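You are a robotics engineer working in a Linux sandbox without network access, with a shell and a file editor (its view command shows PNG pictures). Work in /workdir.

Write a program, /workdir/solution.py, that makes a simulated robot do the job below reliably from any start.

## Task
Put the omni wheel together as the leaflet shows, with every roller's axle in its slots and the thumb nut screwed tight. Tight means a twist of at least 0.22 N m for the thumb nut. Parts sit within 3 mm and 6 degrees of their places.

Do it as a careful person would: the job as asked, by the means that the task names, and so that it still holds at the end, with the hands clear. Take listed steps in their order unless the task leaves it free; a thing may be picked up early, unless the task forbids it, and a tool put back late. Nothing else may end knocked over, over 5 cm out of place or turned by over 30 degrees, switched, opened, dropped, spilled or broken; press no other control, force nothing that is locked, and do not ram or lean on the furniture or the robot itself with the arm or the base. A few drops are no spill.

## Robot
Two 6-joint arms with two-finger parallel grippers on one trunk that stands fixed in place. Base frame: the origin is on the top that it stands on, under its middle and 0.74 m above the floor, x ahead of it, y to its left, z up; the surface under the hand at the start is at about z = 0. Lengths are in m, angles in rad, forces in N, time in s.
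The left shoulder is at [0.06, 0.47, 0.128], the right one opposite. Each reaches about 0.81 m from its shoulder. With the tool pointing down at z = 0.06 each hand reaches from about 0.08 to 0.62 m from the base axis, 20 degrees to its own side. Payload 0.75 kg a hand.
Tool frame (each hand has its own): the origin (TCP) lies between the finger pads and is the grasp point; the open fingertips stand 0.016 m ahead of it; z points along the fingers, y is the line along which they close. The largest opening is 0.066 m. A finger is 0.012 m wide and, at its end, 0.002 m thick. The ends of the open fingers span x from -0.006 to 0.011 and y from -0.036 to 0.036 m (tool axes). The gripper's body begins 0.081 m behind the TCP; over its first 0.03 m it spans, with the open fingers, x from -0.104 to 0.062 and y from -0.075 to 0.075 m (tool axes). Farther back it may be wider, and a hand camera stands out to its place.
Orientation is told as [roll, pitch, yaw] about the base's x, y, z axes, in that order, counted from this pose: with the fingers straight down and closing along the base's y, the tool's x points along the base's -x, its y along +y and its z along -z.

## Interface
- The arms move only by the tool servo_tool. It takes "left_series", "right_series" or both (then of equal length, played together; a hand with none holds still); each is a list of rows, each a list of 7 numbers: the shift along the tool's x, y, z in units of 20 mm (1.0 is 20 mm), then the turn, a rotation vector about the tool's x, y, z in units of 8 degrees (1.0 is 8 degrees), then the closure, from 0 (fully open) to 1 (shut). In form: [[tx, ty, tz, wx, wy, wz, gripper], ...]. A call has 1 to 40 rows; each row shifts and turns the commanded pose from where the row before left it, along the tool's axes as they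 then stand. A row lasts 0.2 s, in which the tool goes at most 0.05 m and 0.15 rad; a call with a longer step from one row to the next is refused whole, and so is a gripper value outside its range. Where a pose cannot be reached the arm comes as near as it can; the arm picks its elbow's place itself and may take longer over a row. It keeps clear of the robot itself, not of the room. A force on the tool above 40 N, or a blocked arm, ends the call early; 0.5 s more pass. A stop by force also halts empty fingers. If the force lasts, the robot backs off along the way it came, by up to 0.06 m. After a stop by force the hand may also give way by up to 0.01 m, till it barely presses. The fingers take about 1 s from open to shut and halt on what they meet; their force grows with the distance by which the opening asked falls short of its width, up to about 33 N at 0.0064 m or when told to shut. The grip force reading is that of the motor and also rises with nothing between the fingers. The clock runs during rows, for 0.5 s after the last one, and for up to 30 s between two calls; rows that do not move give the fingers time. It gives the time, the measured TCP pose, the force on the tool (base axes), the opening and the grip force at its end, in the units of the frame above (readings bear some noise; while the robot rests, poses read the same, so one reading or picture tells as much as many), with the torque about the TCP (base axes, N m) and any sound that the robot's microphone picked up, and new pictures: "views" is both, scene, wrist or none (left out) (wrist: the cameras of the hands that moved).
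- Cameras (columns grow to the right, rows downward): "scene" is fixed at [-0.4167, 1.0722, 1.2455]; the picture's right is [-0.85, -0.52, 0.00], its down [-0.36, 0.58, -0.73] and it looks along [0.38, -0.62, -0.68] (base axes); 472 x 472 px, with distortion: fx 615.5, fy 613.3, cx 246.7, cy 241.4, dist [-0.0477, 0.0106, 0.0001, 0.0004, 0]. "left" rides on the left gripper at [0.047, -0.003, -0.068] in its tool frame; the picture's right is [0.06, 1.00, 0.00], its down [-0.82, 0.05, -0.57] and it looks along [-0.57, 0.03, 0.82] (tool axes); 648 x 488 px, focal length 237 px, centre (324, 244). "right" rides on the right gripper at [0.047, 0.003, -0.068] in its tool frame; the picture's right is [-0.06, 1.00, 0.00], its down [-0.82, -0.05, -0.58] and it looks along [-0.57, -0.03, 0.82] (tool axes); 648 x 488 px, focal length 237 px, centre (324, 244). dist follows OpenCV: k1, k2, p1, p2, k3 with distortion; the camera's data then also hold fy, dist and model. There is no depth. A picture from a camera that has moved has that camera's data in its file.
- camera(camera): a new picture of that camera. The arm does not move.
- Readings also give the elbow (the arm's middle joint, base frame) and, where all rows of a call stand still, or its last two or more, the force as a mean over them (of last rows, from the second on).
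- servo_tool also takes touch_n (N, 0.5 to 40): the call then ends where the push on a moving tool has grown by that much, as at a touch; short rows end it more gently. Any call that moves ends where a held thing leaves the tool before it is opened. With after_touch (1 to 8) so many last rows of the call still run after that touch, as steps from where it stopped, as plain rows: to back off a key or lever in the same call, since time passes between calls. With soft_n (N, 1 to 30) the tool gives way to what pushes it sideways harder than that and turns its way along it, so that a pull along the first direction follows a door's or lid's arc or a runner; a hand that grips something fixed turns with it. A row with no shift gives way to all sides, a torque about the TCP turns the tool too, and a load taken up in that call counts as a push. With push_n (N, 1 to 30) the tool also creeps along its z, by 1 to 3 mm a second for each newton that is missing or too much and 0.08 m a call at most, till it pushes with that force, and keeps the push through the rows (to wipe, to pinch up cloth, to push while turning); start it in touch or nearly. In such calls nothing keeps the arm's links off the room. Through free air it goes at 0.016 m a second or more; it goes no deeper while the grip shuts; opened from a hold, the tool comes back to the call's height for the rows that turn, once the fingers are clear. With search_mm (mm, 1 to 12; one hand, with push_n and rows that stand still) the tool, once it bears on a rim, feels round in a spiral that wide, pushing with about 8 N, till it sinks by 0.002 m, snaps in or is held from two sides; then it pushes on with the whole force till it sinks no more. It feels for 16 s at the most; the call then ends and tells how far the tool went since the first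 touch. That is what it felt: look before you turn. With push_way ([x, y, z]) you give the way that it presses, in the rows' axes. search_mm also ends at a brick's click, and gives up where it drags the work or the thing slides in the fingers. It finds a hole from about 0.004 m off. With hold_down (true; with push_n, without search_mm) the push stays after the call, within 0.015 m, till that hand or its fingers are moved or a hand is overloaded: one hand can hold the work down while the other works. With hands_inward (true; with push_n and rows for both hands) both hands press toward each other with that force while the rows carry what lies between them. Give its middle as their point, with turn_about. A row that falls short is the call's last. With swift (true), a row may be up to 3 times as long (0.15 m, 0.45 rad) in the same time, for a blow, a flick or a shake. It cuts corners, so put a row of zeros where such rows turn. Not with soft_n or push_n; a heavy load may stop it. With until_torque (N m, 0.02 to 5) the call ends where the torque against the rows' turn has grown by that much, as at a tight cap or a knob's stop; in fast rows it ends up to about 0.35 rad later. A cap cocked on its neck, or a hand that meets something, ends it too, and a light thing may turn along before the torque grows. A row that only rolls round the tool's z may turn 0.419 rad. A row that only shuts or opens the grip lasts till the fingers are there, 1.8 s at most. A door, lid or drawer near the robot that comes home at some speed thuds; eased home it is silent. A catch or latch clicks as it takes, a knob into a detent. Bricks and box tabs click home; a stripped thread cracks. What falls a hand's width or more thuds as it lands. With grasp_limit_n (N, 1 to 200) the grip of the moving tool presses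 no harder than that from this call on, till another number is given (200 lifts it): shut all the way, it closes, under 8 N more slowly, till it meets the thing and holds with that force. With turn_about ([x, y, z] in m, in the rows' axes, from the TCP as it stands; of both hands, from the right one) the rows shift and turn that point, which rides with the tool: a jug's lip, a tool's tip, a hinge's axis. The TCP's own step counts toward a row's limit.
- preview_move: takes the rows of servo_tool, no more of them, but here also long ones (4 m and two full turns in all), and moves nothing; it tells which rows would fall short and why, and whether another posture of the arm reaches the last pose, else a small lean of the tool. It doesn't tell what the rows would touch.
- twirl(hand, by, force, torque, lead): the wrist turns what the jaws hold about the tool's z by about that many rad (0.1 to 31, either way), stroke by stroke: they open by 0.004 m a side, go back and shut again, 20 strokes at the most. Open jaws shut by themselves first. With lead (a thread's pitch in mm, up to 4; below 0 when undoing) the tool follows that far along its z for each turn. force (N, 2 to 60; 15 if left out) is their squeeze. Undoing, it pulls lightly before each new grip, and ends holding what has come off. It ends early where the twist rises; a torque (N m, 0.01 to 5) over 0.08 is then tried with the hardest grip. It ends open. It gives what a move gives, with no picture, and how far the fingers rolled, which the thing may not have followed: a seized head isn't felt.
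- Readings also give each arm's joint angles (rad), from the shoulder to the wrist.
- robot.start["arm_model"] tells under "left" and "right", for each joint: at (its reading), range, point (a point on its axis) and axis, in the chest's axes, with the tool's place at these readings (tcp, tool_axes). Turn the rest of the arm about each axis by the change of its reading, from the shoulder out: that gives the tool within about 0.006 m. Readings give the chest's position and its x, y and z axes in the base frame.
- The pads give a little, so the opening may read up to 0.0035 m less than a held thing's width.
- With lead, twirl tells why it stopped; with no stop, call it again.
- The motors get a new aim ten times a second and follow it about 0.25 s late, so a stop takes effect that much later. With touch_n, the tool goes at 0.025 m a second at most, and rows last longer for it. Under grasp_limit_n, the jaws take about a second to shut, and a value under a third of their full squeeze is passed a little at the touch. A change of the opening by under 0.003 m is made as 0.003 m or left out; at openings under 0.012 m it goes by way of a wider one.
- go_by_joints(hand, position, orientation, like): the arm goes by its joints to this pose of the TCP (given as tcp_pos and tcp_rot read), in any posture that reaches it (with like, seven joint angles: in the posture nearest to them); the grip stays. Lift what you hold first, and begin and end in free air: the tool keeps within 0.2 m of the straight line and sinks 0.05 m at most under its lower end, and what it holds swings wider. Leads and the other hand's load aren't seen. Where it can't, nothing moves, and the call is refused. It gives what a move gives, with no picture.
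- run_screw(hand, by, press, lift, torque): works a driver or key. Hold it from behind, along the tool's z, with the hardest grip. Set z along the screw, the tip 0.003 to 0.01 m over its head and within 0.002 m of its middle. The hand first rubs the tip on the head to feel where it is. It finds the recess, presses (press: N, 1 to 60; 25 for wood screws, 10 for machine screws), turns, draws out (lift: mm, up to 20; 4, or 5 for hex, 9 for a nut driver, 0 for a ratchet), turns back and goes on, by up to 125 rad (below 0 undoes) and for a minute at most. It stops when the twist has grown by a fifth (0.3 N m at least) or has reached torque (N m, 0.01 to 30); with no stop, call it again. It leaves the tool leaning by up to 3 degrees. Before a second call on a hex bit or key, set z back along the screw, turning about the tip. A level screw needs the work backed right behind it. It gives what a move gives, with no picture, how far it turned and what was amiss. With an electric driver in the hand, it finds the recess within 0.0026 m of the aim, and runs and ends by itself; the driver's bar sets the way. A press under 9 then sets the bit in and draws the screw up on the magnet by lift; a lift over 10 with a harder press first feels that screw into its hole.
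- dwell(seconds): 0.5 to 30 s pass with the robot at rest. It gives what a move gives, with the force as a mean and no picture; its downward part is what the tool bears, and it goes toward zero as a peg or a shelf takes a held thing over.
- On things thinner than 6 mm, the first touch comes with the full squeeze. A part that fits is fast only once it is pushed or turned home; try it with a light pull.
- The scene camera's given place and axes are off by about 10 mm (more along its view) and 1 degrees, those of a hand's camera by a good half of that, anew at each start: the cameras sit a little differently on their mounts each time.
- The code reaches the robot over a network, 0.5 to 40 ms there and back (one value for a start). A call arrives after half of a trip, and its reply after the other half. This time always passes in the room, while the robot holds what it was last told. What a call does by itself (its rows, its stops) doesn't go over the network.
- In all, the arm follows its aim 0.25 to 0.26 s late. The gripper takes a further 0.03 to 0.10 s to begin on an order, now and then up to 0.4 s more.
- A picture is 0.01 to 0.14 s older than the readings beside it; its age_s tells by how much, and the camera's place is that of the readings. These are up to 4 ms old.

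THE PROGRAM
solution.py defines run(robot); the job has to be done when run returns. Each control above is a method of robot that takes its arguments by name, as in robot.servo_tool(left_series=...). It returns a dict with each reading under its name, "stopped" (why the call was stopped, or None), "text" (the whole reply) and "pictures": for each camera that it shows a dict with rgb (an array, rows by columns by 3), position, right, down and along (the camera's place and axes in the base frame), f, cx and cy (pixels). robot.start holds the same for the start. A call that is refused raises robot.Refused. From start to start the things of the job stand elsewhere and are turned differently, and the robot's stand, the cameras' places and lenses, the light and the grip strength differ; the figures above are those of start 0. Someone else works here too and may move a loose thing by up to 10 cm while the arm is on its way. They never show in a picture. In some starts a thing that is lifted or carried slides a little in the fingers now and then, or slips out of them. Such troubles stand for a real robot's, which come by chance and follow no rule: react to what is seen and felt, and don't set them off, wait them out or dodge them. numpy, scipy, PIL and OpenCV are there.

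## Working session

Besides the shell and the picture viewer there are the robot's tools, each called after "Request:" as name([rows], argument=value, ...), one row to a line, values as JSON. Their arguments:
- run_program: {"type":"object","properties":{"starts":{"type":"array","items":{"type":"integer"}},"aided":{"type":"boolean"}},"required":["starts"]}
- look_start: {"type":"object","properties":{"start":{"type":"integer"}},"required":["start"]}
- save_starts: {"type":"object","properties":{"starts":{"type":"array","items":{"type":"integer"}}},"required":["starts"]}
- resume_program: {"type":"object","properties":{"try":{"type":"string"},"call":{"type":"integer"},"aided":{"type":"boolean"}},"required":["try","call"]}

Start 0 reads:
time_s: 0.0
left_tcp_pos: [0.375, 0.1866, 0.2177]
left_tcp_rot: [0.009, 0.009, 0.0]
left_ft_force: [0.2, 0.1, 0.7]
left_ft_torque: [0.02, -0.01, 0.01]
left_gripper_width: 0.0661
left_finger_force: 0.2
left_joint angles: [0.733, 0.229, 0.0, 1.306, 0.0, 1.62, 0.731]
left_elbow: [0.154, 0.3861, 0.407]
right_tcp_pos: [0.3154, -0.1613, 0.2729]
right_tcp_rot: [-0.009, 0.007, 0.002]
right_ft_force: [0.3, 0.0, 1.0]
right_ft_torque: [-0.01, 0.05, 0.0]
right_gripper_width: 0.0661
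right_finger_force: 0.0
right_joint angles: [0.88, 0.168, 0.0, 1.206, 0.0, 1.778, 0.876]
right_elbow: [0.129, -0.386, 0.414]
chest position: [0.0001, -0.0001, 0.128]
chest axes: [[1.0, -0.0002, 0.0], [0.0002, 1.0, 0.0], [0.0, 0.0, 1.0]]
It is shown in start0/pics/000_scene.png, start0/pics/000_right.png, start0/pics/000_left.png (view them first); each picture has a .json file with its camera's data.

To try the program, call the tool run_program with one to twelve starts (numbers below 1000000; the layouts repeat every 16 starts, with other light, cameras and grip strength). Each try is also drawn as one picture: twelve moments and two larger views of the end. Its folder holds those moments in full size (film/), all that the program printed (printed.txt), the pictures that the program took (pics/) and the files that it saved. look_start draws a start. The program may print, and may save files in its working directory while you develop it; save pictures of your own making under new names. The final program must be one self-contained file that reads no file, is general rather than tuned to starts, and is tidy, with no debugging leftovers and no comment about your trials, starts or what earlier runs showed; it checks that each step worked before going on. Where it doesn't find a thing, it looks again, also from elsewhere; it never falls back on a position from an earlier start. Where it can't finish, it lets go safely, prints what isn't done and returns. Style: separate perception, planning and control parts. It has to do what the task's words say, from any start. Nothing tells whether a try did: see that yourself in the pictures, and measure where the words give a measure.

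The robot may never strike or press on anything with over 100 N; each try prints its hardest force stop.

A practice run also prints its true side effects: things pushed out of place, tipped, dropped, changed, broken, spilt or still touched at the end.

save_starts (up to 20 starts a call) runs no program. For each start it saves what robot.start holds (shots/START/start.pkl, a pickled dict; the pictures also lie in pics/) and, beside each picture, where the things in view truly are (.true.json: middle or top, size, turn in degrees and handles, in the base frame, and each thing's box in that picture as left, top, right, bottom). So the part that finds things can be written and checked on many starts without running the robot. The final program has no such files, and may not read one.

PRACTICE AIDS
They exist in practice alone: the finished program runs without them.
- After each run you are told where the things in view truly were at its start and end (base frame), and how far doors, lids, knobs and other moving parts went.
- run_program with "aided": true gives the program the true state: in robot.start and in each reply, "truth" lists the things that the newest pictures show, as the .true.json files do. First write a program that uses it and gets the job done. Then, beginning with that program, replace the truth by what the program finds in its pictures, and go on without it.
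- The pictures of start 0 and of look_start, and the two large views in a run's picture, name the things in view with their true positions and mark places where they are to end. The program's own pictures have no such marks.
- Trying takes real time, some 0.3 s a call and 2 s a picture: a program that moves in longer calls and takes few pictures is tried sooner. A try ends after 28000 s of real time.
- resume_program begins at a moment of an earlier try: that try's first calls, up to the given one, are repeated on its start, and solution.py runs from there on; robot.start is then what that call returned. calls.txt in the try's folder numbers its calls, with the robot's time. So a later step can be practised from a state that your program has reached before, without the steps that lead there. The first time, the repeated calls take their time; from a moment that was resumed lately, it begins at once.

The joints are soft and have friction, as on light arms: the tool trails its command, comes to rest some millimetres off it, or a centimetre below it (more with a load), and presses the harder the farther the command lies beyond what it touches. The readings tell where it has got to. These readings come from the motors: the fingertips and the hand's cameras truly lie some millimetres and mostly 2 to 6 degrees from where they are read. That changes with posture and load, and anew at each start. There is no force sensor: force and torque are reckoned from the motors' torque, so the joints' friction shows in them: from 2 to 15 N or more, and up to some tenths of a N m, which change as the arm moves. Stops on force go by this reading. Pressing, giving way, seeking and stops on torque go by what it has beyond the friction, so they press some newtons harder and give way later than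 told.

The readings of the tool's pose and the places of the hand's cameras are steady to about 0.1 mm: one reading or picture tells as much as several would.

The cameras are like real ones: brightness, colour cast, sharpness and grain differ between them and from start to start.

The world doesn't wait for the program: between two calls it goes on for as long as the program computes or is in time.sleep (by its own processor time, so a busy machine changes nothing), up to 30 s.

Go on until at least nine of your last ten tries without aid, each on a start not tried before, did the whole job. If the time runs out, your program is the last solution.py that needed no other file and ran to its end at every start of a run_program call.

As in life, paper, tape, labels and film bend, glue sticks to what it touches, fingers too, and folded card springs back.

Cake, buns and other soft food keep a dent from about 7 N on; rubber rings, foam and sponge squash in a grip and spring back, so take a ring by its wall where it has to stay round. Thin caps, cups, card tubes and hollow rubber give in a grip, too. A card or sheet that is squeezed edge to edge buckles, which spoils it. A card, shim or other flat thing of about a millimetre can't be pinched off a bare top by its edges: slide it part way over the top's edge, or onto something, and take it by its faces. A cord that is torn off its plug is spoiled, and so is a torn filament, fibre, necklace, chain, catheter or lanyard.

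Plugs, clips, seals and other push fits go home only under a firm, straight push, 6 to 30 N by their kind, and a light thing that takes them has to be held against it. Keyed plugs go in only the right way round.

```bash
cd /workdir; ls -laR . | head -50; cat start0/pics/*.json; nproc; free -g; python3 -c "import numpy, scipy, cv2, PIL; print(numpy.__version__, scipy.__version__, cv2.__version__, PIL.__version__)"
```

```text
.:
total 16
drwxr-xr-x  4 agent agent 4096 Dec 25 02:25 .
drwxr-xr-x 22 root  root  4096 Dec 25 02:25 ..
drwxr-xr-x  2 agent agent 4096 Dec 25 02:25 pics
drwxr-xr-x  3 agent agent 4096 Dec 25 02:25 start0

./pics:
total 8
drwxr-xr-x 2 agent agent 4096 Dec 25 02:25 .
drwxr-xr-x 4 agent agent 4096 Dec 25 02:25 ..

./start0:
total 12
drwxr-xr-x 3 agent agent 4096 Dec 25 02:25 .
drwxr-xr-x 4 agent agent 4096 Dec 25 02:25 ..
drwxr-xr-x 2 agent agent 4096 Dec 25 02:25 pics

./start0/pics:
total 1224
drwxr-xr-x 2 agent agent   4096 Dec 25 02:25 .
drwxr-xr-x 3 agent agent   4096 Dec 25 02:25 ..
-rw-r--r-- 1 agent agent    198 Jan  1  1970 000_left.json
-rw-r--r-- 1 agent agent 401196 Jan  1  1970 000_left.png
-rw-r--r-- 1 agent agent    200 Jan  1  1970 000_right.json
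-rw-r--r-- 1 agent agent 503449 Jan  1  1970 000_right.png
-rw-r--r-- 1 agent agent    275 Jan  1  1970 000_scene.json
-rw-r--r-- 1 agent agent 324102 Jan  1  1970 000_scene.png
{"position": [0.3285, 0.1833, 0.2869], "right": [-0.0588, 0.9982, 0.0107], "down": [0.8207, 0.0422, 0.5697], "along": [0.5683, 0.0423, -0.8218], "f": 237.1, "cx": 324.0, "cy": 244.0, "age_s": 0.038}{"position": [0.2703, -0.158, 0.3408], "right": [0.0581, 0.9983, -0.0066], "down": [0.8199, -0.0439, 0.5709], "along": [0.5696, -0.0386, -0.8211], "f": 237.1, "cx": 324.0, "cy": 244.0, "age_s": 0.037}{"position": [-0.4167, 1.0722, 1.2455], "right": [-0.8529, -0.522, 0.0], "down": [-0.3565, 0.5826, -0.7304], "along": [0.3813, -0.623, -0.683], "f": 615.5, "cx": 246.7, "cy": 241.4, "fy": 613.3, "dist": [-0.0477, 0.0106, 0.0001, 0.0004, 0], "model": "radial", "age_s": 0.039}2
               total        used        free      shared  buff/cache   available
Mem:               3           0           3           0           0           3
Swap:              0           0           0
2.3.5 1.16.1 4.12.0 12.3.0
```

View /workdir/start0/pics/000_scene.png

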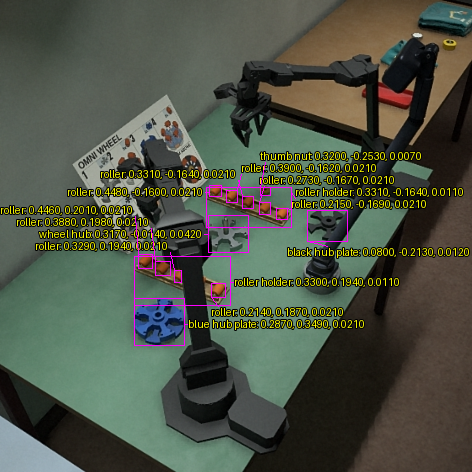

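View /workdir/start0/pics/000_right.png

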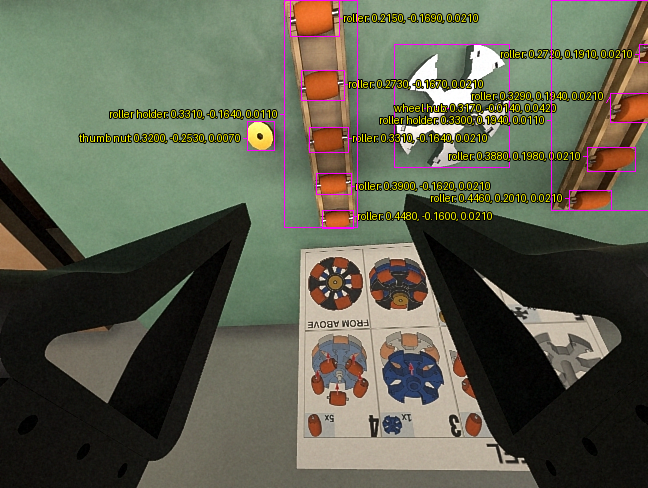

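View /workdir/start0/pics/000_left.png

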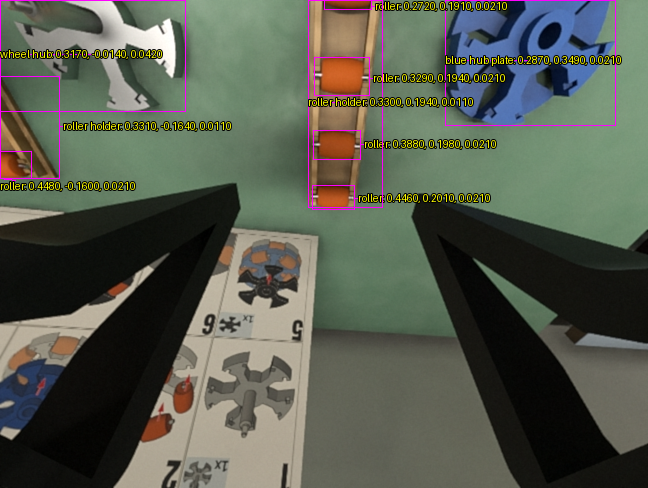

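Request:
save_starts(starts=[0,1,2,3,4,5,6,7,8,9,10,11,12,13,14,15])

```text
shots/0: start.pkl, pics/000_scene.true.json, pics/000_right.true.json, pics/000_left.true.json
shots/1: start.pkl, pics/000_scene.true.json, pics/000_right.true.json, pics/000_left.true.json
shots/2: start.pkl, pics/000_scene.true.json, pics/000_right.true.json, pics/000_left.true.json
shots/3: start.pkl, pics/000_scene.true.json, pics/000_right.true.json, pics/000_left.true.json
shots/4: start.pkl, pics/000_scene.true.json, pics/000_right.true.json, pics/000_left.true.json
shots/5: start.pkl, pics/000_scene.true.json, pics/000_right.true.json, pics/000_left.true.json
shots/6: start.pkl, pics/000_scene.true.json, pics/000_right.true.json, pics/000_left.true.json
shots/7: start.pkl, pics/000_scene.true.json, pics/000_right.true.json, pics/000_left.true.json
shots/8: start.pkl, pics/000_scene.true.json, pics/000_right.true.json, pics/000_left.true.json
shots/9: start.pkl, pics/000_scene.true.json, pics/000_right.true.json, pics/000_left.true.json
shots/10: start.pkl, pics/000_scene.true.json, pics/000_right.true.json, pics/000_left.true.json
shots/11: start.pkl, pics/000_scene.true.json, pics/000_right.true.json, pics/000_left.true.json
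shots/12: start.pkl, pics/000_scene.true.json, pics/000_right.true.json, pics/000_left.true.json
shots/13: start.pkl, pics/000_scene.true.json, pics/000_right.true.json, pics/000_left.true.json
shots/14: start.pkl, pics/000_scene.true.json, pics/000_right.true.json, pics/000_left.true.json
shots/15: start.pkl, pics/000_scene.true.json, pics/000_right.true.json, pics/000_left.true.json
```

Request:
look_start(start=1)

```text
time_s: 0.0
left_tcp_pos: [0.4157, 0.2945, 0.2191]
left_tcp_rot: [0.005, 0.007, -0.002]
left_ft_force: [0.4, 0.2, 0.2]
left_ft_torque: [-0.02, 0.05, 0.0]
left_gripper_width: 0.0661
left_finger_force: 0.1
left_joint angles: [0.459, 0.133, 0.0, 1.435, -0.002, 1.585, 0.457]
left_elbow: [0.1481, 0.426, 0.4181]
right_tcp_pos: [0.2823, -0.0665, 0.2492]
right_tcp_rot: [-0.012, 0.007, 0.0]
right_ft_force: [0.4, -0.4, -1.2]
right_ft_torque: [0.03, -0.01, 0.02]
right_gripper_width: 0.0661
right_finger_force: 0.1
right_joint angles: [1.066, 0.398, 0.0, 0.944, 0.0, 1.812, 1.066]
right_elbow: [0.143, -0.3199, 0.3809]
chest position: [0.0, 0.0002, 0.1278]
chest axes: [[1.0, -0.0002, 0.0], [0.0002, 1.0, 0.0], [0.0, 0.0, 1.0]]
pictures: runs/002_start1/pics/000_scene.png, runs/002_start1/pics/000_right.png, runs/002_start1/pics/000_left.png
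```

```bash
cd /workdir; ls -R shots/0 runs; cat shots/0/pics/000_scene.true.json; echo; python3 -c "
import pickle
s=pickle.load(open('shots/0/start.pkl','rb'))
for k,v in s.items():
    if k=='pictures':
        for c,p in v.items(): print(c,{a:(b if a!='rgb' else b.shape) for a,b in p.items()})
    else: print(k,repr(v))
"
```

```text
runs:
002_start1

runs/002_start1:
pics

runs/002_start1/pics:
000_left.json
000_left.png
000_right.json
000_right.png
000_scene.json
000_scene.png

shots/0:
pics
start.pkl

shots/0/pics:
000_left.json
000_left.png
000_left.true.json
000_right.json
000_right.png
000_right.true.json
000_scene.json
000_scene.png
000_scene.true.json
{"time_s": 0.0, "things": [{"name": "wheel hub", "centre": [0.317, -0.014, 0.042], "size": [0.125, 0.128, 0.084], "yaw": -173.0, "tilt": 0, "foot_top_z": [0.0, 0.084], "box": [208, 215, 248, 252]}, {"name": "blue hub plate", "centre": [0.287, 0.349, 0.021], "size": [0.128, 0.128, 0.041], "yaw": 148.0, "tilt": 0, "foot_top_z": [0.0, 0.041], "box": [134, 298, 184, 345]}, {"name": "black hub plate", "centre": [0.08, -0.213, 0.012], "size": [0.125, 0.128, 0.024], "yaw": -62.0, "tilt": 0, "foot_top_z": [0.0, 0.024], "box": [307, 210, 347, 241]}, {"name": "roller", "centre": [0.214, 0.187, 0.021], "size": [0.028, 0.028, 0.049], "yaw": 4.0, "tilt": 90, "foot_top_z": [0.005, 0.037], "box": [211, 283, 225, 297]}, {"name": "roller", "centre": [0.272, 0.191, 0.021], "size": [0.028, 0.028, 0.049], "yaw": 4.0, "tilt": 90, "foot_top_z": [0.005, 0.037]}, {"name": "roller", "centre": [0.329, 0.194, 0.021], "size": [0.028, 0.028, 0.049], "yaw": 4.0, "tilt": 90, "foot_top_z": [0.005, 0.037], "box": [174, 270, 181, 282]}, {"name": "roller", "centre": [0.388, 0.198, 0.021], "size": [0.028, 0.028, 0.049], "yaw": -176.0, "tilt": 90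, "foot_top_z": [0.005, 0.037], "box": [155, 261, 170, 275]}, {"name": "roller", "centre": [0.446, 0.201, 0.021], "size": [0.028, 0.028, 0.049], "yaw": -176.0, "tilt": 90, "foot_top_z": [0.005, 0.037], "box": [138, 254, 152, 268]}, {"name": "roller", "centre": [0.215, -0.169, 0.021], "size": [0.028, 0.028, 0.049], "yaw": 2.0, "tilt": 90, "foot_top_z": [0.005, 0.037], "box": [276, 208, 287, 219]}, {"name": "roller", "centre": [0.273, -0.167, 0.021], "size": [0.028, 0.028, 0.049], "yaw": 2.0, "tilt": 90, "foot_top_z": [0.005, 0.037], "box": [259, 202, 270, 214]}, {"name": "roller", "centre": [0.331, -0.164, 0.021], "size": [0.028, 0.028, 0.049], "yaw": 2.0, "tilt": 90, "foot_top_z": [0.005, 0.037], "box": [242, 196, 253, 208]}, {"name": "roller", "centre": [0.39, -0.162, 0.021], "size": [0.028, 0.028, 0.049], "yaw": -178.0, "tilt": 90, "foot_top_z": [0.005, 0.037], "box": [226, 190, 237, 202]}, {"name": "roller", "centre": [0.448, -0.16, 0.021], "size": [0.028, 0.028, 0.049], "yaw": -178.0, "tilt": 90, "foot_top_z": [0.005, 0.037], "box": [209, 185, 221, 196]}, {"name": "thumb nut", "centre": [0.32, -0.253, 0.007], "size": [0.034, 0.034, 0.014], "yaw": -168.0, "tilt": 0, "foot_top_z": [0.0, 0.014], "box": [260, 187, 270, 195]}, {"name": "roller holder", "centre": [0.33, 0.194, 0.011], "size": [0.06, 0.27, 0.022], "yaw": -86.0, "tilt": 0, "foot_top_z": [0.0, 0.023], "box": [134, 256, 230, 305]}, {"name": "roller holder", "centre": [0.331, -0.164, 0.011], "size": [0.06, 0.27, 0.022], "yaw": -88.0, "tilt": 0, "foot_top_z": [0.0, 0.023], "box": [206, 187, 291, 227]}]}
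stopped None
text 'time_s: 0.0\nleft_tcp_pos: [0.375, 0.1866, 0.2177]\nleft_tcp_rot: [0.009, 0.009, 0.0]\nleft_ft_force: [0.2, 0.1, 0.7]\nleft_ft_torque: [0.02, -0.01, 0.01]\nleft_gripper_width: 0.0661\nleft_finger_force: 0.2\nleft_joint angles: [0.733, 0.229, 0.0, 1.306, 0.0, 1.62, 0.731]\nleft_elbow: [0.154, 0.3861, 0.407]\nright_tcp_pos: [0.3154, -0.1613, 0.2729]\nright_tcp_rot: [-0.009, 0.007, 0.002]\nright_ft_force: [0.3, 0.0, 1.0]\nright_ft_torque: [-0.01, 0.05, 0.0]\nright_gripper_width: 0.0661\nright_finger_force: 0.0\nright_joint angles: [0.88, 0.168, 0.0, 1.206, 0.0, 1.778, 0.876]\nright_elbow: [0.129, -0.386, 0.414]\nchest position: [0.0001, -0.0001, 0.128]\nchest axes: [[1.0, -0.0002, 0.0], [0.0002, 1.0, 0.0], [0.0, 0.0, 1.0]]'
time_s 0.0
left_tcp_pos [0.375, 0.1866, 0.2177]
left_tcp_rot [0.009, 0.009, 0.0]
left_ft_force [0.2, 0.1, 0.7]
left_ft_torque [0.02, -0.01, 0.01]
left_gripper_width 0.0661
left_finger_force 0.2
left_joint angles [0.733, 0.229, 0.0, 1.306, 0.0, 1.62, 0.731]
left_elbow [0.154, 0.3861, 0.407]
right_tcp_pos [0.3154, -0.1613, 0.2729]
right_tcp_rot [-0.009, 0.007, 0.002]
right_ft_force [0.3, 0.0, 1.0]
right_ft_torque [-0.01, 0.05, 0.0]
right_gripper_width 0.0661
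right_finger_force 0.0
right_joint angles [0.88, 0.168, 0.0, 1.206, 0.0, 1.778, 0.876]
right_elbow [0.129, -0.386, 0.414]
chest position [0.0001, -0.0001, 0.128]
chest axes [[1.0, -0.0002, 0.0], [0.0002, 1.0, 0.0], [0.0, 0.0, 1.0]]
scene {'position': array([-0.4167,  1.0722,  1.2455]), 'right': array([-0.8529, -0.522 ,  0.    ]), 'down': array([-0.3565,  0.5826, -0.7304]), 'along': array([ 0.3813, -0.623 , -0.683 ]), 'f': 615.5, 'cx': 246.7, 'cy': 241.4, 'fy': 613.3, 'dist': array([-0.0477,  0.0106,  0.0001,  0.0004,  0.    ]), 'model': 'radial', 'age_s': 0.039, 'rgb': (472, 472, 3)}
right {'position': array([ 0.2703, -0.158 ,  0.3408]), 'right': array([ 0.0581,  0.9983, -0.0066]), 'down': array([ 0.8199, -0.0439,  0.5709]), 'along': array([ 0.5696, -0.0386, -0.8211]), 'f': 237.1, 'cx': 324.0, 'cy': 244.0, 'age_s': 0.037, 'rgb': (488, 648, 3)}
left {'position': array([0.3285, 0.1833, 0.2869]), 'right': array([-0.0588,  0.9982,  0.0107]), 'down': array([0.8207, 0.0422, 0.5697]), 'along': array([ 0.5683,  0.0423, -0.8218]), 'f': 237.1, 'cx': 324.0, 'cy': 244.0, 'age_s': 0.038, 'rgb': (488, 648, 3)}
arm_model {'left': {'at': [0.73251, 0.22934, 0.0, 1.30516, 0.00017, 1.61984, 0.73147], 'range': [[-3.05433, 3.05433], [-1.81514, 1.22173], [0.0, 0.0], [0.03491, 3.10669], [-3.05433, 3.05433], [-1.8326, 2.19911], [-3.05433, 3.05433]], 'point': [[0.06, 0.47, -0.048], [0.06, 0.47, 0.0], [0.06, 0.47, 0.0], [0.1538, 0.3856, 0.2786], [0.3024, 0.252, 0.2859], [0.3767, 0.1851, 0.2895], [0.3757, 0.186, 0.1848]], 'axis': [[0.0, 0.0, -1.0], [0.6687, 0.7435, 0.0], [0.0, 0.0, 0.0], [0.6687, 0.7435, 0.0], [-0.743, 0.6683, -0.0362], [0.6687, 0.7435, -0.0001], [0.0096, -0.0084, 0.9999]], 'slides': [False, False, False, False, False, False, False], 'tcp': [0.3749, 0.1868, 0.0898], 'tool_axes': [[-1.0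, 0.0002, 0.0088], [0.0003, 1.0, 0.0084], [-0.0088, 0.0084, -0.9999]]}, 'right': {'at': [0.8793, 0.16808, 0.0, 1.20585, 0.0007, 1.77867, 0.8765], 'range': [[-3.05433, 3.05433], [-1.81514, 1.22173], [0.0, 0.0], [0.03491, 3.10669], [-3.05433, 3.05433], [-1.8326, 2.19911], [-3.05433, 3.05433]], 'point': [[0.06, -0.47, -0.048], [0.06, -0.47, 0.0], [0.06, -0.47, 0.0], [0.1295, -0.3861, 0.2858], [0.2545, -0.235, 0.3249], [0.3171, -0.1595, 0.3445], [0.3163, -0.1603, 0.2398]], 'axis': [[0.0, 0.0, 1.0], [-0.7703, 0.6377, 0.0], [0.0, 0.0, 0.0], [-0.7703, 0.6377, 0.0], [0.6254, 0.7554, 0.1955], [-0.7704, 0.6376, 0.0007], [-0.0076, -0.008, -0.9999]], 'slides': [False, False, False, False, False, False, False], 'tcp': [0.3156, -0.1611, 0.1448], 'tool_axes': [[-1.0, -0.0021, 0.0069], [-0.0022, 1.0, -0.008], [-0.0068, -0.008, -0.9999]]}}
```

View /workdir/runs/002_start1/pics/000_scene.png

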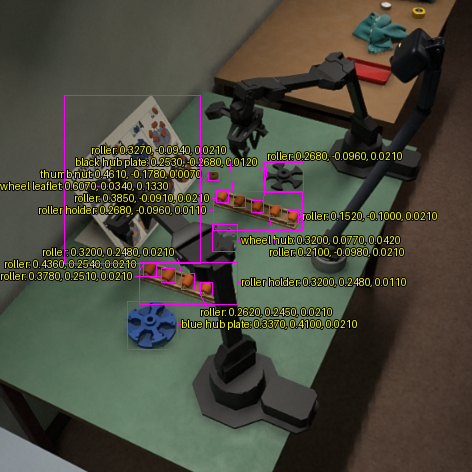

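View /workdir/runs/002_start1/pics/000_right.png

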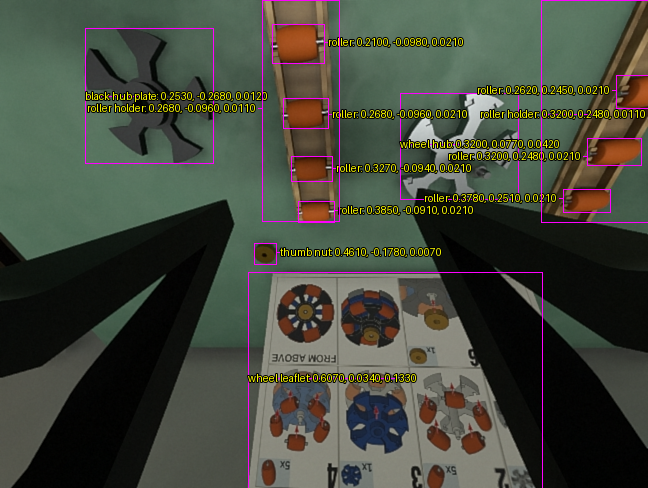

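```bash
cd /workdir; mkdir -p view tools; python3 -c "
import json,glob
from PIL import Image
import numpy as np
for s in range(16):
    T={}
    for c in ['scene','left','right']:
        for t in json.load(open(f'shots/{s}/pics/000_{c}.true.json'))['things']:
            T[(t['name'],tuple(t['centre']))]=t
    print('start',s)
    for k,t in sorted(T.items()):
        if t['name']!='roller': print('   ',t['name'],t['centre'],t['size'],t['yaw'],t['tilt'],{a:b for a,b in t.items() if a not in ('name','centre','size','yaw','tilt','box','foot_top_z')})
    print('    rollers',sum(1 for k in T if k[0]=='roller'),[t['size'] for k,t in T.items() if k[0]=='roller'][0])
for g in range(2):
    M=Image.new('RGB',(472*4,472*2))
    for i in range(8):
        M.paste(Image.open(f'shots/{g*8+i}/pics/000_scene.png'),(472*(i%4),472*(i//4)))
    M.save(f'view/scenes{g}.png')
"
```

```text
start 0
    black hub plate [0.08, -0.213, 0.012] [0.125, 0.128, 0.024] -62.0 0 {}
    blue hub plate [0.287, 0.349, 0.021] [0.128, 0.128, 0.041] 148.0 0 {}
    roller holder [0.33, 0.194, 0.011] [0.06, 0.27, 0.022] -86.0 0 {}
    roller holder [0.331, -0.164, 0.011] [0.06, 0.27, 0.022] -88.0 0 {}
    thumb nut [0.32, -0.253, 0.007] [0.034, 0.034, 0.014] -168.0 0 {}
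    wheel hub [0.317, -0.014, 0.042] [0.125, 0.128, 0.084] -173.0 0 {}
    rollers 10 [0.028, 0.028, 0.049]
start 1
    black hub plate [0.253, -0.268, 0.012] [0.125, 0.128, 0.024] -87.0 0 {}
    blue hub plate [0.337, 0.41, 0.021] [0.128, 0.128, 0.041] 142.0 0 {}
    roller holder [0.268, -0.096, 0.011] [0.06, 0.27, 0.022] -88.0 0 {}
    roller holder [0.32, 0.248, 0.011] [0.06, 0.27, 0.022] -87.0 0 {}
    thumb nut [0.461, -0.178, 0.007] [0.034, 0.034, 0.014] -178.0 0 {}
    wheel hub [0.32, 0.077, 0.042] [0.125, 0.128, 0.084] 59.0 0 {}
    wheel leaflet [0.607, 0.034, 0.133] [0.42, 0.193, 0.265] -91.0 0 {}
    rollers 9 [0.028, 0.028, 0.049]
start 2
    black hub plate [0.525, -0.273, 0.012] [0.125, 0.128, 0.024] -2.0 0 {}
    blue hub plate [0.313, 0.443, 0.021] [0.128, 0.128, 0.041] -11.0 0 {}
    roller holder [0.298, 0.249, 0.011] [0.06, 0.27, 0.022] -93.0 0 {}
    roller holder [0.303, -0.129, 0.011] [0.06, 0.27, 0.022] -95.0 0 {}
    thumb nut [0.499, -0.141, 0.007] [0.034, 0.034, 0.014] 8.0 0 {}
    wheel hub [0.289, 0.062, 0.042] [0.125, 0.128, 0.084] 135.0 0 {}
    rollers 10 [0.028, 0.028, 0.049]
start 3
    black hub plate [0.141, -0.314, 0.012] [0.125, 0.128, 0.024] -110.0 0 {}
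    blue hub plate [0.337, 0.447, 0.021] [0.128, 0.128, 0.041] 51.0 0 {}
    roller holder [0.238, -0.135, 0.011] [0.06, 0.27, 0.022] -80.0 0 {}
    thumb nut [0.294, -0.347, 0.007] [0.034, 0.034, 0.014] -62.0 0 {}
    wheel hub [0.271, 0.03, 0.042] [0.125, 0.128, 0.084] 69.0 0 {}
    wheel leaflet [0.564, -0.045, 0.133] [0.42, 0.193, 0.265] -90.0 0 {}
    rollers 10 [0.028, 0.028, 0.049]
start 4
    black hub plate [0.096, -0.278, 0.012] [0.125, 0.128, 0.024] -162.0 0 {}
    blue hub plate [0.199, 0.014, 0.021] [0.128, 0.128, 0.041] 120.0 0 {}
    roller holder [0.287, 0.172, 0.011] [0.06, 0.27, 0.022] -94.0 0 {}
    roller holder [0.328, -0.16, 0.011] [0.06, 0.27, 0.022] -90.0 0 {}
    thumb nut [0.387, -0.087, 0.007] [0.034, 0.034, 0.014] 177.0 0 {}
    wheel hub [0.387, 0.028, 0.042] [0.125, 0.128, 0.084] -165.0 0 {}
    rollers 10 [0.028, 0.028, 0.049]
start 5
    black hub plate [0.37, -0.349, 0.012] [0.125, 0.128, 0.024] -61.0 0 {}
    blue hub plate [0.234, 0.404, 0.021] [0.128, 0.128, 0.041] 28.0 0 {}
    roller holder [0.326, 0.205, 0.011] [0.06, 0.27, 0.022] -81.0 0 {}
    roller holder [0.342, -0.119, 0.011] [0.06, 0.27, 0.022] -91.0 0 {}
    thumb nut [0.071, -0.094, 0.007] [0.034, 0.034, 0.014] -46.0 0 {}
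    wheel hub [0.324, 0.035, 0.042] [0.125, 0.128, 0.084] 171.0 0 {}
    rollers 10 [0.028, 0.028, 0.049]
start 6
    black hub plate [0.021, -0.294, 0.012] [0.125, 0.128, 0.024] 11.0 0 {}
    blue hub plate [0.35, 0.397, 0.021] [0.128, 0.128, 0.041] 43.0 0 {}
    roller holder [0.214, -0.107, 0.011] [0.06, 0.27, 0.022] -76.0 0 {}
    thumb nut [0.313, -0.001, 0.007] [0.034, 0.034, 0.014] 174.0 0 {}
    wheel hub [0.137, 0.072, 0.042] [0.125, 0.128, 0.084] -88.0 0 {}
    wheel leaflet [0.489, 0.02, 0.133] [0.42, 0.193, 0.265] -89.0 0 {}
    rollers 10 [0.028, 0.028, 0.049]
start 7
    black hub plate [0.129, -0.304, 0.012] [0.125, 0.128, 0.024] 68.0 0 {}
    blue hub plate [0.25, 0.407, 0.021] [0.128, 0.128, 0.041] 6.0 0 {}
    roller holder [0.286, -0.104, 0.011] [0.06, 0.27, 0.022] -82.0 0 {}
    thumb nut [0.487, -0.19, 0.007] [0.034, 0.034, 0.014] -25.0 0 {}
    wheel hub [0.195, 0.051, 0.042] [0.125, 0.128, 0.084] 33.0 0 {}
    wheel leaflet [0.552, 0.074, 0.133] [0.42, 0.193, 0.265] -91.0 0 {}
    rollers 10 [0.028, 0.028, 0.049]
start 8
    black hub plate [0.285, -0.371, 0.012] [0.125, 0.128, 0.024] 134.0 0 {}
    blue hub plate [0.245, 0.417, 0.021] [0.128, 0.128, 0.041] -131.0 0 {}
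    roller holder [0.318, -0.168, 0.011] [0.06, 0.27, 0.022] -80.0 0 {}
    roller holder [0.336, 0.195, 0.011] [0.06, 0.27, 0.022] -119.0 0 {}
    thumb nut [0.102, -0.147, 0.007] [0.034, 0.034, 0.014] -65.0 0 {}
    wheel hub [0.343, -0.015, 0.042] [0.125, 0.128, 0.084] -164.0 0 {}
    rollers 10 [0.028, 0.028, 0.049]
start 9
    black hub plate [0.185, -0.24, 0.012] [0.125, 0.128, 0.024] 32.0 0 {}
    blue hub plate [0.331, 0.461, 0.021] [0.128, 0.128, 0.041] 114.0 0 {}
    roller holder [0.317, 0.271, 0.011] [0.06, 0.27, 0.022] -90.0 0 {}
    roller holder [0.344, -0.058, 0.011] [0.06, 0.27, 0.022] -101.0 0 {}
    thumb nut [0.366, 0.077, 0.007] [0.034, 0.034, 0.014] 84.0 0 {}
    wheel hub [0.181, 0.131, 0.042] [0.125, 0.128, 0.084] 67.0 0 {}
    rollers 10 [0.028, 0.028, 0.049]
start 10
    black hub plate [0.248, -0.425, 0.012] [0.125, 0.128, 0.024] 21.0 0 {}
    blue hub plate [0.268, 0.25, 0.021] [0.128, 0.128, 0.041] -102.0 0 {}
    roller holder [0.255, 0.048, 0.011] [0.06, 0.27, 0.022] -94.0 0 {}
    roller holder [0.346, -0.257, 0.011] [0.06, 0.27, 0.022] -84.0 0 {}
    thumb nut [0.223, -0.081, 0.007] [0.034, 0.034, 0.014] -149.0 0 {}
    wheel hub [0.368, -0.102, 0.042] [0.125, 0.128, 0.084] 177.0 0 {}
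    rollers 10 [0.028, 0.028, 0.049]
start 11
    black hub plate [0.25, -0.303, 0.012] [0.125, 0.128, 0.024] -167.0 0 {}
    blue hub plate [0.399, 0.337, 0.021] [0.128, 0.128, 0.041] 133.0 0 {}
    roller holder [0.314, 0.163, 0.011] [0.06, 0.27, 0.022] -89.0 0 {}
    roller holder [0.337, -0.145, 0.011] [0.06, 0.27, 0.022] -100.0 0 {}
    thumb nut [0.125, -0.134, 0.007] [0.034, 0.034, 0.014] -148.0 0 {}
    wheel hub [0.16, 0.025, 0.042] [0.125, 0.128, 0.084] -74.0 0 {}
    rollers 10 [0.028, 0.028, 0.049]
start 12
    black hub plate [0.151, -0.301, 0.012] [0.125, 0.128, 0.024] 91.0 0 {}
    blue hub plate [0.454, 0.311, 0.021] [0.128, 0.128, 0.041] 7.0 0 {}
    roller holder [0.247, 0.149, 0.011] [0.06, 0.27, 0.022] -97.0 0 {}
    roller holder [0.335, -0.156, 0.011] [0.06, 0.27, 0.022] -86.0 0 {}
    thumb nut [0.431, -0.066, 0.007] [0.034, 0.034, 0.014] 34.0 0 {}
    wheel hub [0.191, -0.004, 0.042] [0.125, 0.128, 0.084] 116.0 0 {}
    rollers 10 [0.028, 0.028, 0.049]
start 13
    black hub plate [0.208, -0.332, 0.012] [0.125, 0.128, 0.024] 110.0 0 {}
    blue hub plate [0.17, 0.268, 0.021] [0.128, 0.128, 0.041] -45.0 0 {}
    roller holder [0.255, 0.12, 0.011] [0.06, 0.27, 0.022] -94.0 0 {}
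    roller holder [0.271, -0.188, 0.011] [0.06, 0.27, 0.022] -95.0 0 {}
    thumb nut [0.391, -0.334, 0.007] [0.034, 0.034, 0.014] -5.0 0 {}
    wheel hub [0.367, -0.017, 0.042] [0.125, 0.128, 0.084] -91.0 0 {}
    wheel leaflet [0.608, 0.021, 0.133] [0.42, 0.193, 0.265] -88.0 0 {}
    rollers 9 [0.028, 0.028, 0.049]
start 14
    black hub plate [0.222, -0.319, 0.012] [0.125, 0.128, 0.024] 123.0 0 {}
    blue hub plate [0.359, 0.327, 0.021] [0.128, 0.128, 0.041] 0.0 0 {}
    roller holder [0.28, 0.147, 0.011] [0.06, 0.27, 0.022] -87.0 0 {}
    roller holder [0.318, -0.145, 0.011] [0.06, 0.27, 0.022] -94.0 0 {}
    thumb nut [0.053, -0.088, 0.007] [0.034, 0.034, 0.014] -124.0 0 {}
    wheel hub [0.363, 0.005, 0.042] [0.125, 0.128, 0.084] -58.0 0 {}
    rollers 10 [0.028, 0.028, 0.049]
start 15
    black hub plate [0.15, -0.295, 0.012] [0.125, 0.128, 0.024] 87.0 0 {}
    blue hub plate [0.252, 0.342, 0.021] [0.128, 0.128, 0.041] 9.0 0 {}
    roller holder [0.262, 0.136, 0.011] [0.06, 0.27, 0.022] -95.0 0 {}
    roller holder [0.32, -0.159, 0.011] [0.06, 0.27, 0.022] -89.0 0 {}
    thumb nut [0.201, -0.042, 0.007] [0.034, 0.034, 0.014] 20.0 0 {}
    wheel hub [0.34, -0.027, 0.042] [0.125, 0.128, 0.084] -104.0 0 {}
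    rollers 10 [0.028, 0.028, 0.049]
```

View /workdir/view/scenes0.png

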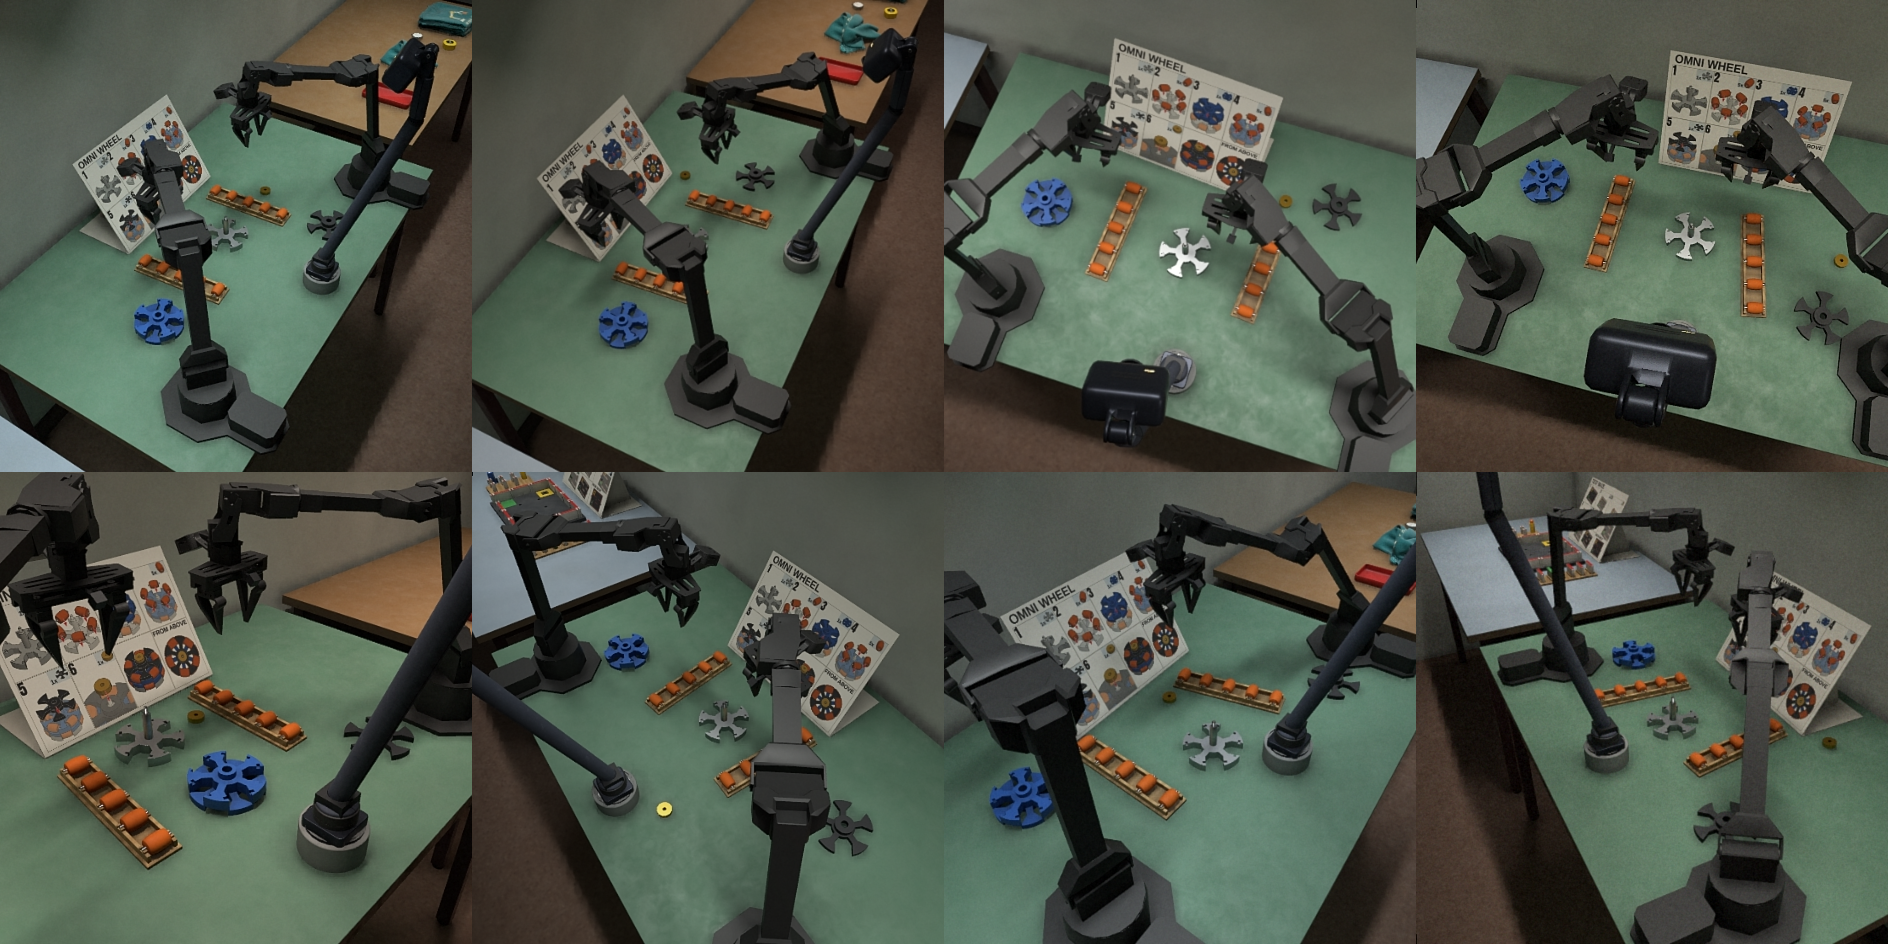

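View /workdir/view/scenes1.png

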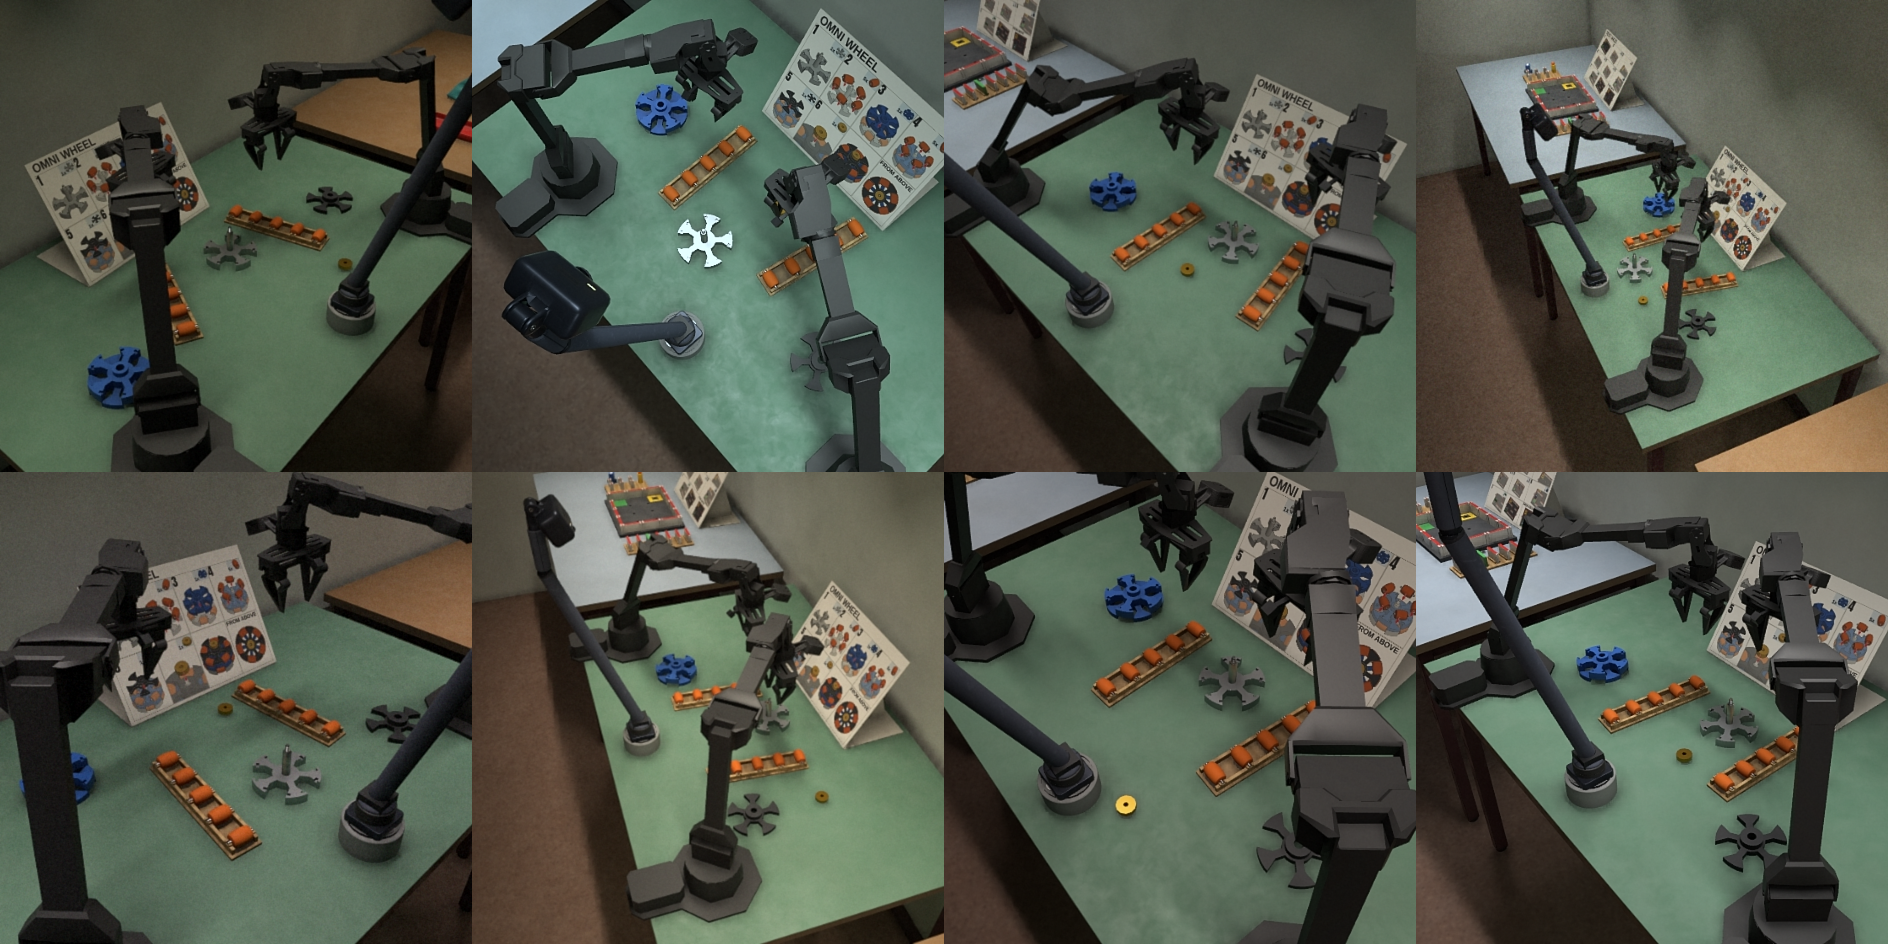

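```bash
cd /workdir; cat > tools/base.py <<'EOF'
import numpy as np, pickle, json, time
from scipy.spatial.transform import Rotation as Rot
R0 = np.diag([-1.0, 1.0, -1.0])
def rpy2R(rpy): return Rot.from_euler('xyz', rpy).as_matrix() @ R0
def R2rpy(R): return Rot.from_matrix(R @ R0).as_euler('xyz')
def down(yaw, pitch=0.0, roll=0.0): return rpy2R([roll, pitch, yaw])
class Arm:
    def __init__(s, robot, side, log):
        s.robot, s.side, s.log = robot, side, log
        s.r = robot.start
        s.cp = np.array(s.r[side+'_tcp_pos']); s.cR = rpy2R(s.r[side+'_tcp_rot']); s.g = 0.0
    @property
    def p(s): return np.array(s.r[s.side+'_tcp_pos'])
    @property
    def R(s): return rpy2R(s.r[s.side+'_tcp_rot'])
    def rows(s, p, R, g=None, step=0.03, astep=0.12, n=None, hold=0):
        p = np.array(p, float)
        rv = Rot.from_matrix(s.cR.T @ R).as_rotvec()
        if n is None: n = max(1, int(np.ceil(max(np.linalg.norm(p-s.cp)/step, np.linalg.norm(rv)/astep))))
        if g is not None: s.g = g
        rows = []; d = (p-s.cp)/n; Rk = s.cR
        for k in range(n):
            rows.append([*(Rk.T@d/0.02), *(rv/n/np.radians(8)), s.g])
            Rk = Rk @ Rot.from_rotvec(rv/n).as_matrix()
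        rows += [[0,0,0,0,0,0,s.g]]*hold
        s.cp, s.cR = p, R
        return [[float(v) for v in r] for r in rows]
    def go(s, p, R, g=None, views=None, step=0.03, astep=0.12, n=None, hold=0, tag='', **kw):
        rows = s.rows(p, R, g, step, astep, n, hold)
        while rows:
            a = {s.side+'_series': rows[:40]}; rows = rows[40:]
            if views and not rows: a['views'] = views
            s.r = s.robot.servo_tool(**a, **kw)
        s.report(tag)
        return s.r
    def report(s, tag=''):
        r = s.r; sd = s.side
        print(tag, sd, 't', r['time_s'], 'cmd', np.round(s.cp,4), 'err mm', np.round((s.p-s.cp)*1000,1), 'rot err deg', np.round(np.degrees(Rot.from_matrix(s.R@s.cR.T).as_rotvec()),2), 'F', r[sd+'_ft_force'], 'T', r[sd+'_ft_torque'], 'w', r[sd+'_gripper_width'], r[sd+'_finger_force'], 'stop', r['stopped'])
        s.log.append(dict(tag=tag, side=sd, cp=s.cp.copy(), cR=s.cR.copy(), r=r))
EOF
cat tools/base.py > solution.py; cat >> solution.py <<'EOF'
def run(robot):
    log = []
    print(robot.start.keys())
    print(json.dumps(robot.start.get('truth'))[:1500])
    L, Rr = Arm(robot,'left',log), Arm(robot,'right',log)
    try:
        L.go([0.30,0.38,0.22], down(0), tag='park')
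        print(L.r['text']); print(L.r.keys())
        for y in (-0.12,-0.02,0.08,0.17):
            for z,x in ((0.27,0.50),(0.17,0.46)):
                Rr.go([x,y,z], down(0,-0.9), views='wrist', tag='leaf')
        Rr.go([0.35,0.077,0.25], down(0), tag='up')
        Rr.go([0.38,0.077,0.13], down(0), views='wrist', tag='hub')
        Rr.go([0.33,0.077,0.12], down(0), views='wrist', tag='hub')
        Rr.go([0.28,0.077,0.10], down(0), views='wrist', tag='hub')
        Rr.go([0.28,-0.096,0.10], down(0), tag='')
        Rr.go([0.28,-0.096,0.07], down(0), views='wrist', tag='roller')
        Rr.go([0.28,-0.268,0.07], down(0), views='wrist', tag='black')
        Rr.go([0.46,-0.2,0.06], down(0), views='wrist', tag='nut')
        L.go([0.37,0.41,0.09], down(0), views='wrist', tag='blue')
        L.go([0.31,0.41,0.08], down(0), views='wrist', tag='blue')
    finally:
        pickle.dump(log, open('log.pkl','wb'))
EOF
```

```text
(no output)
```

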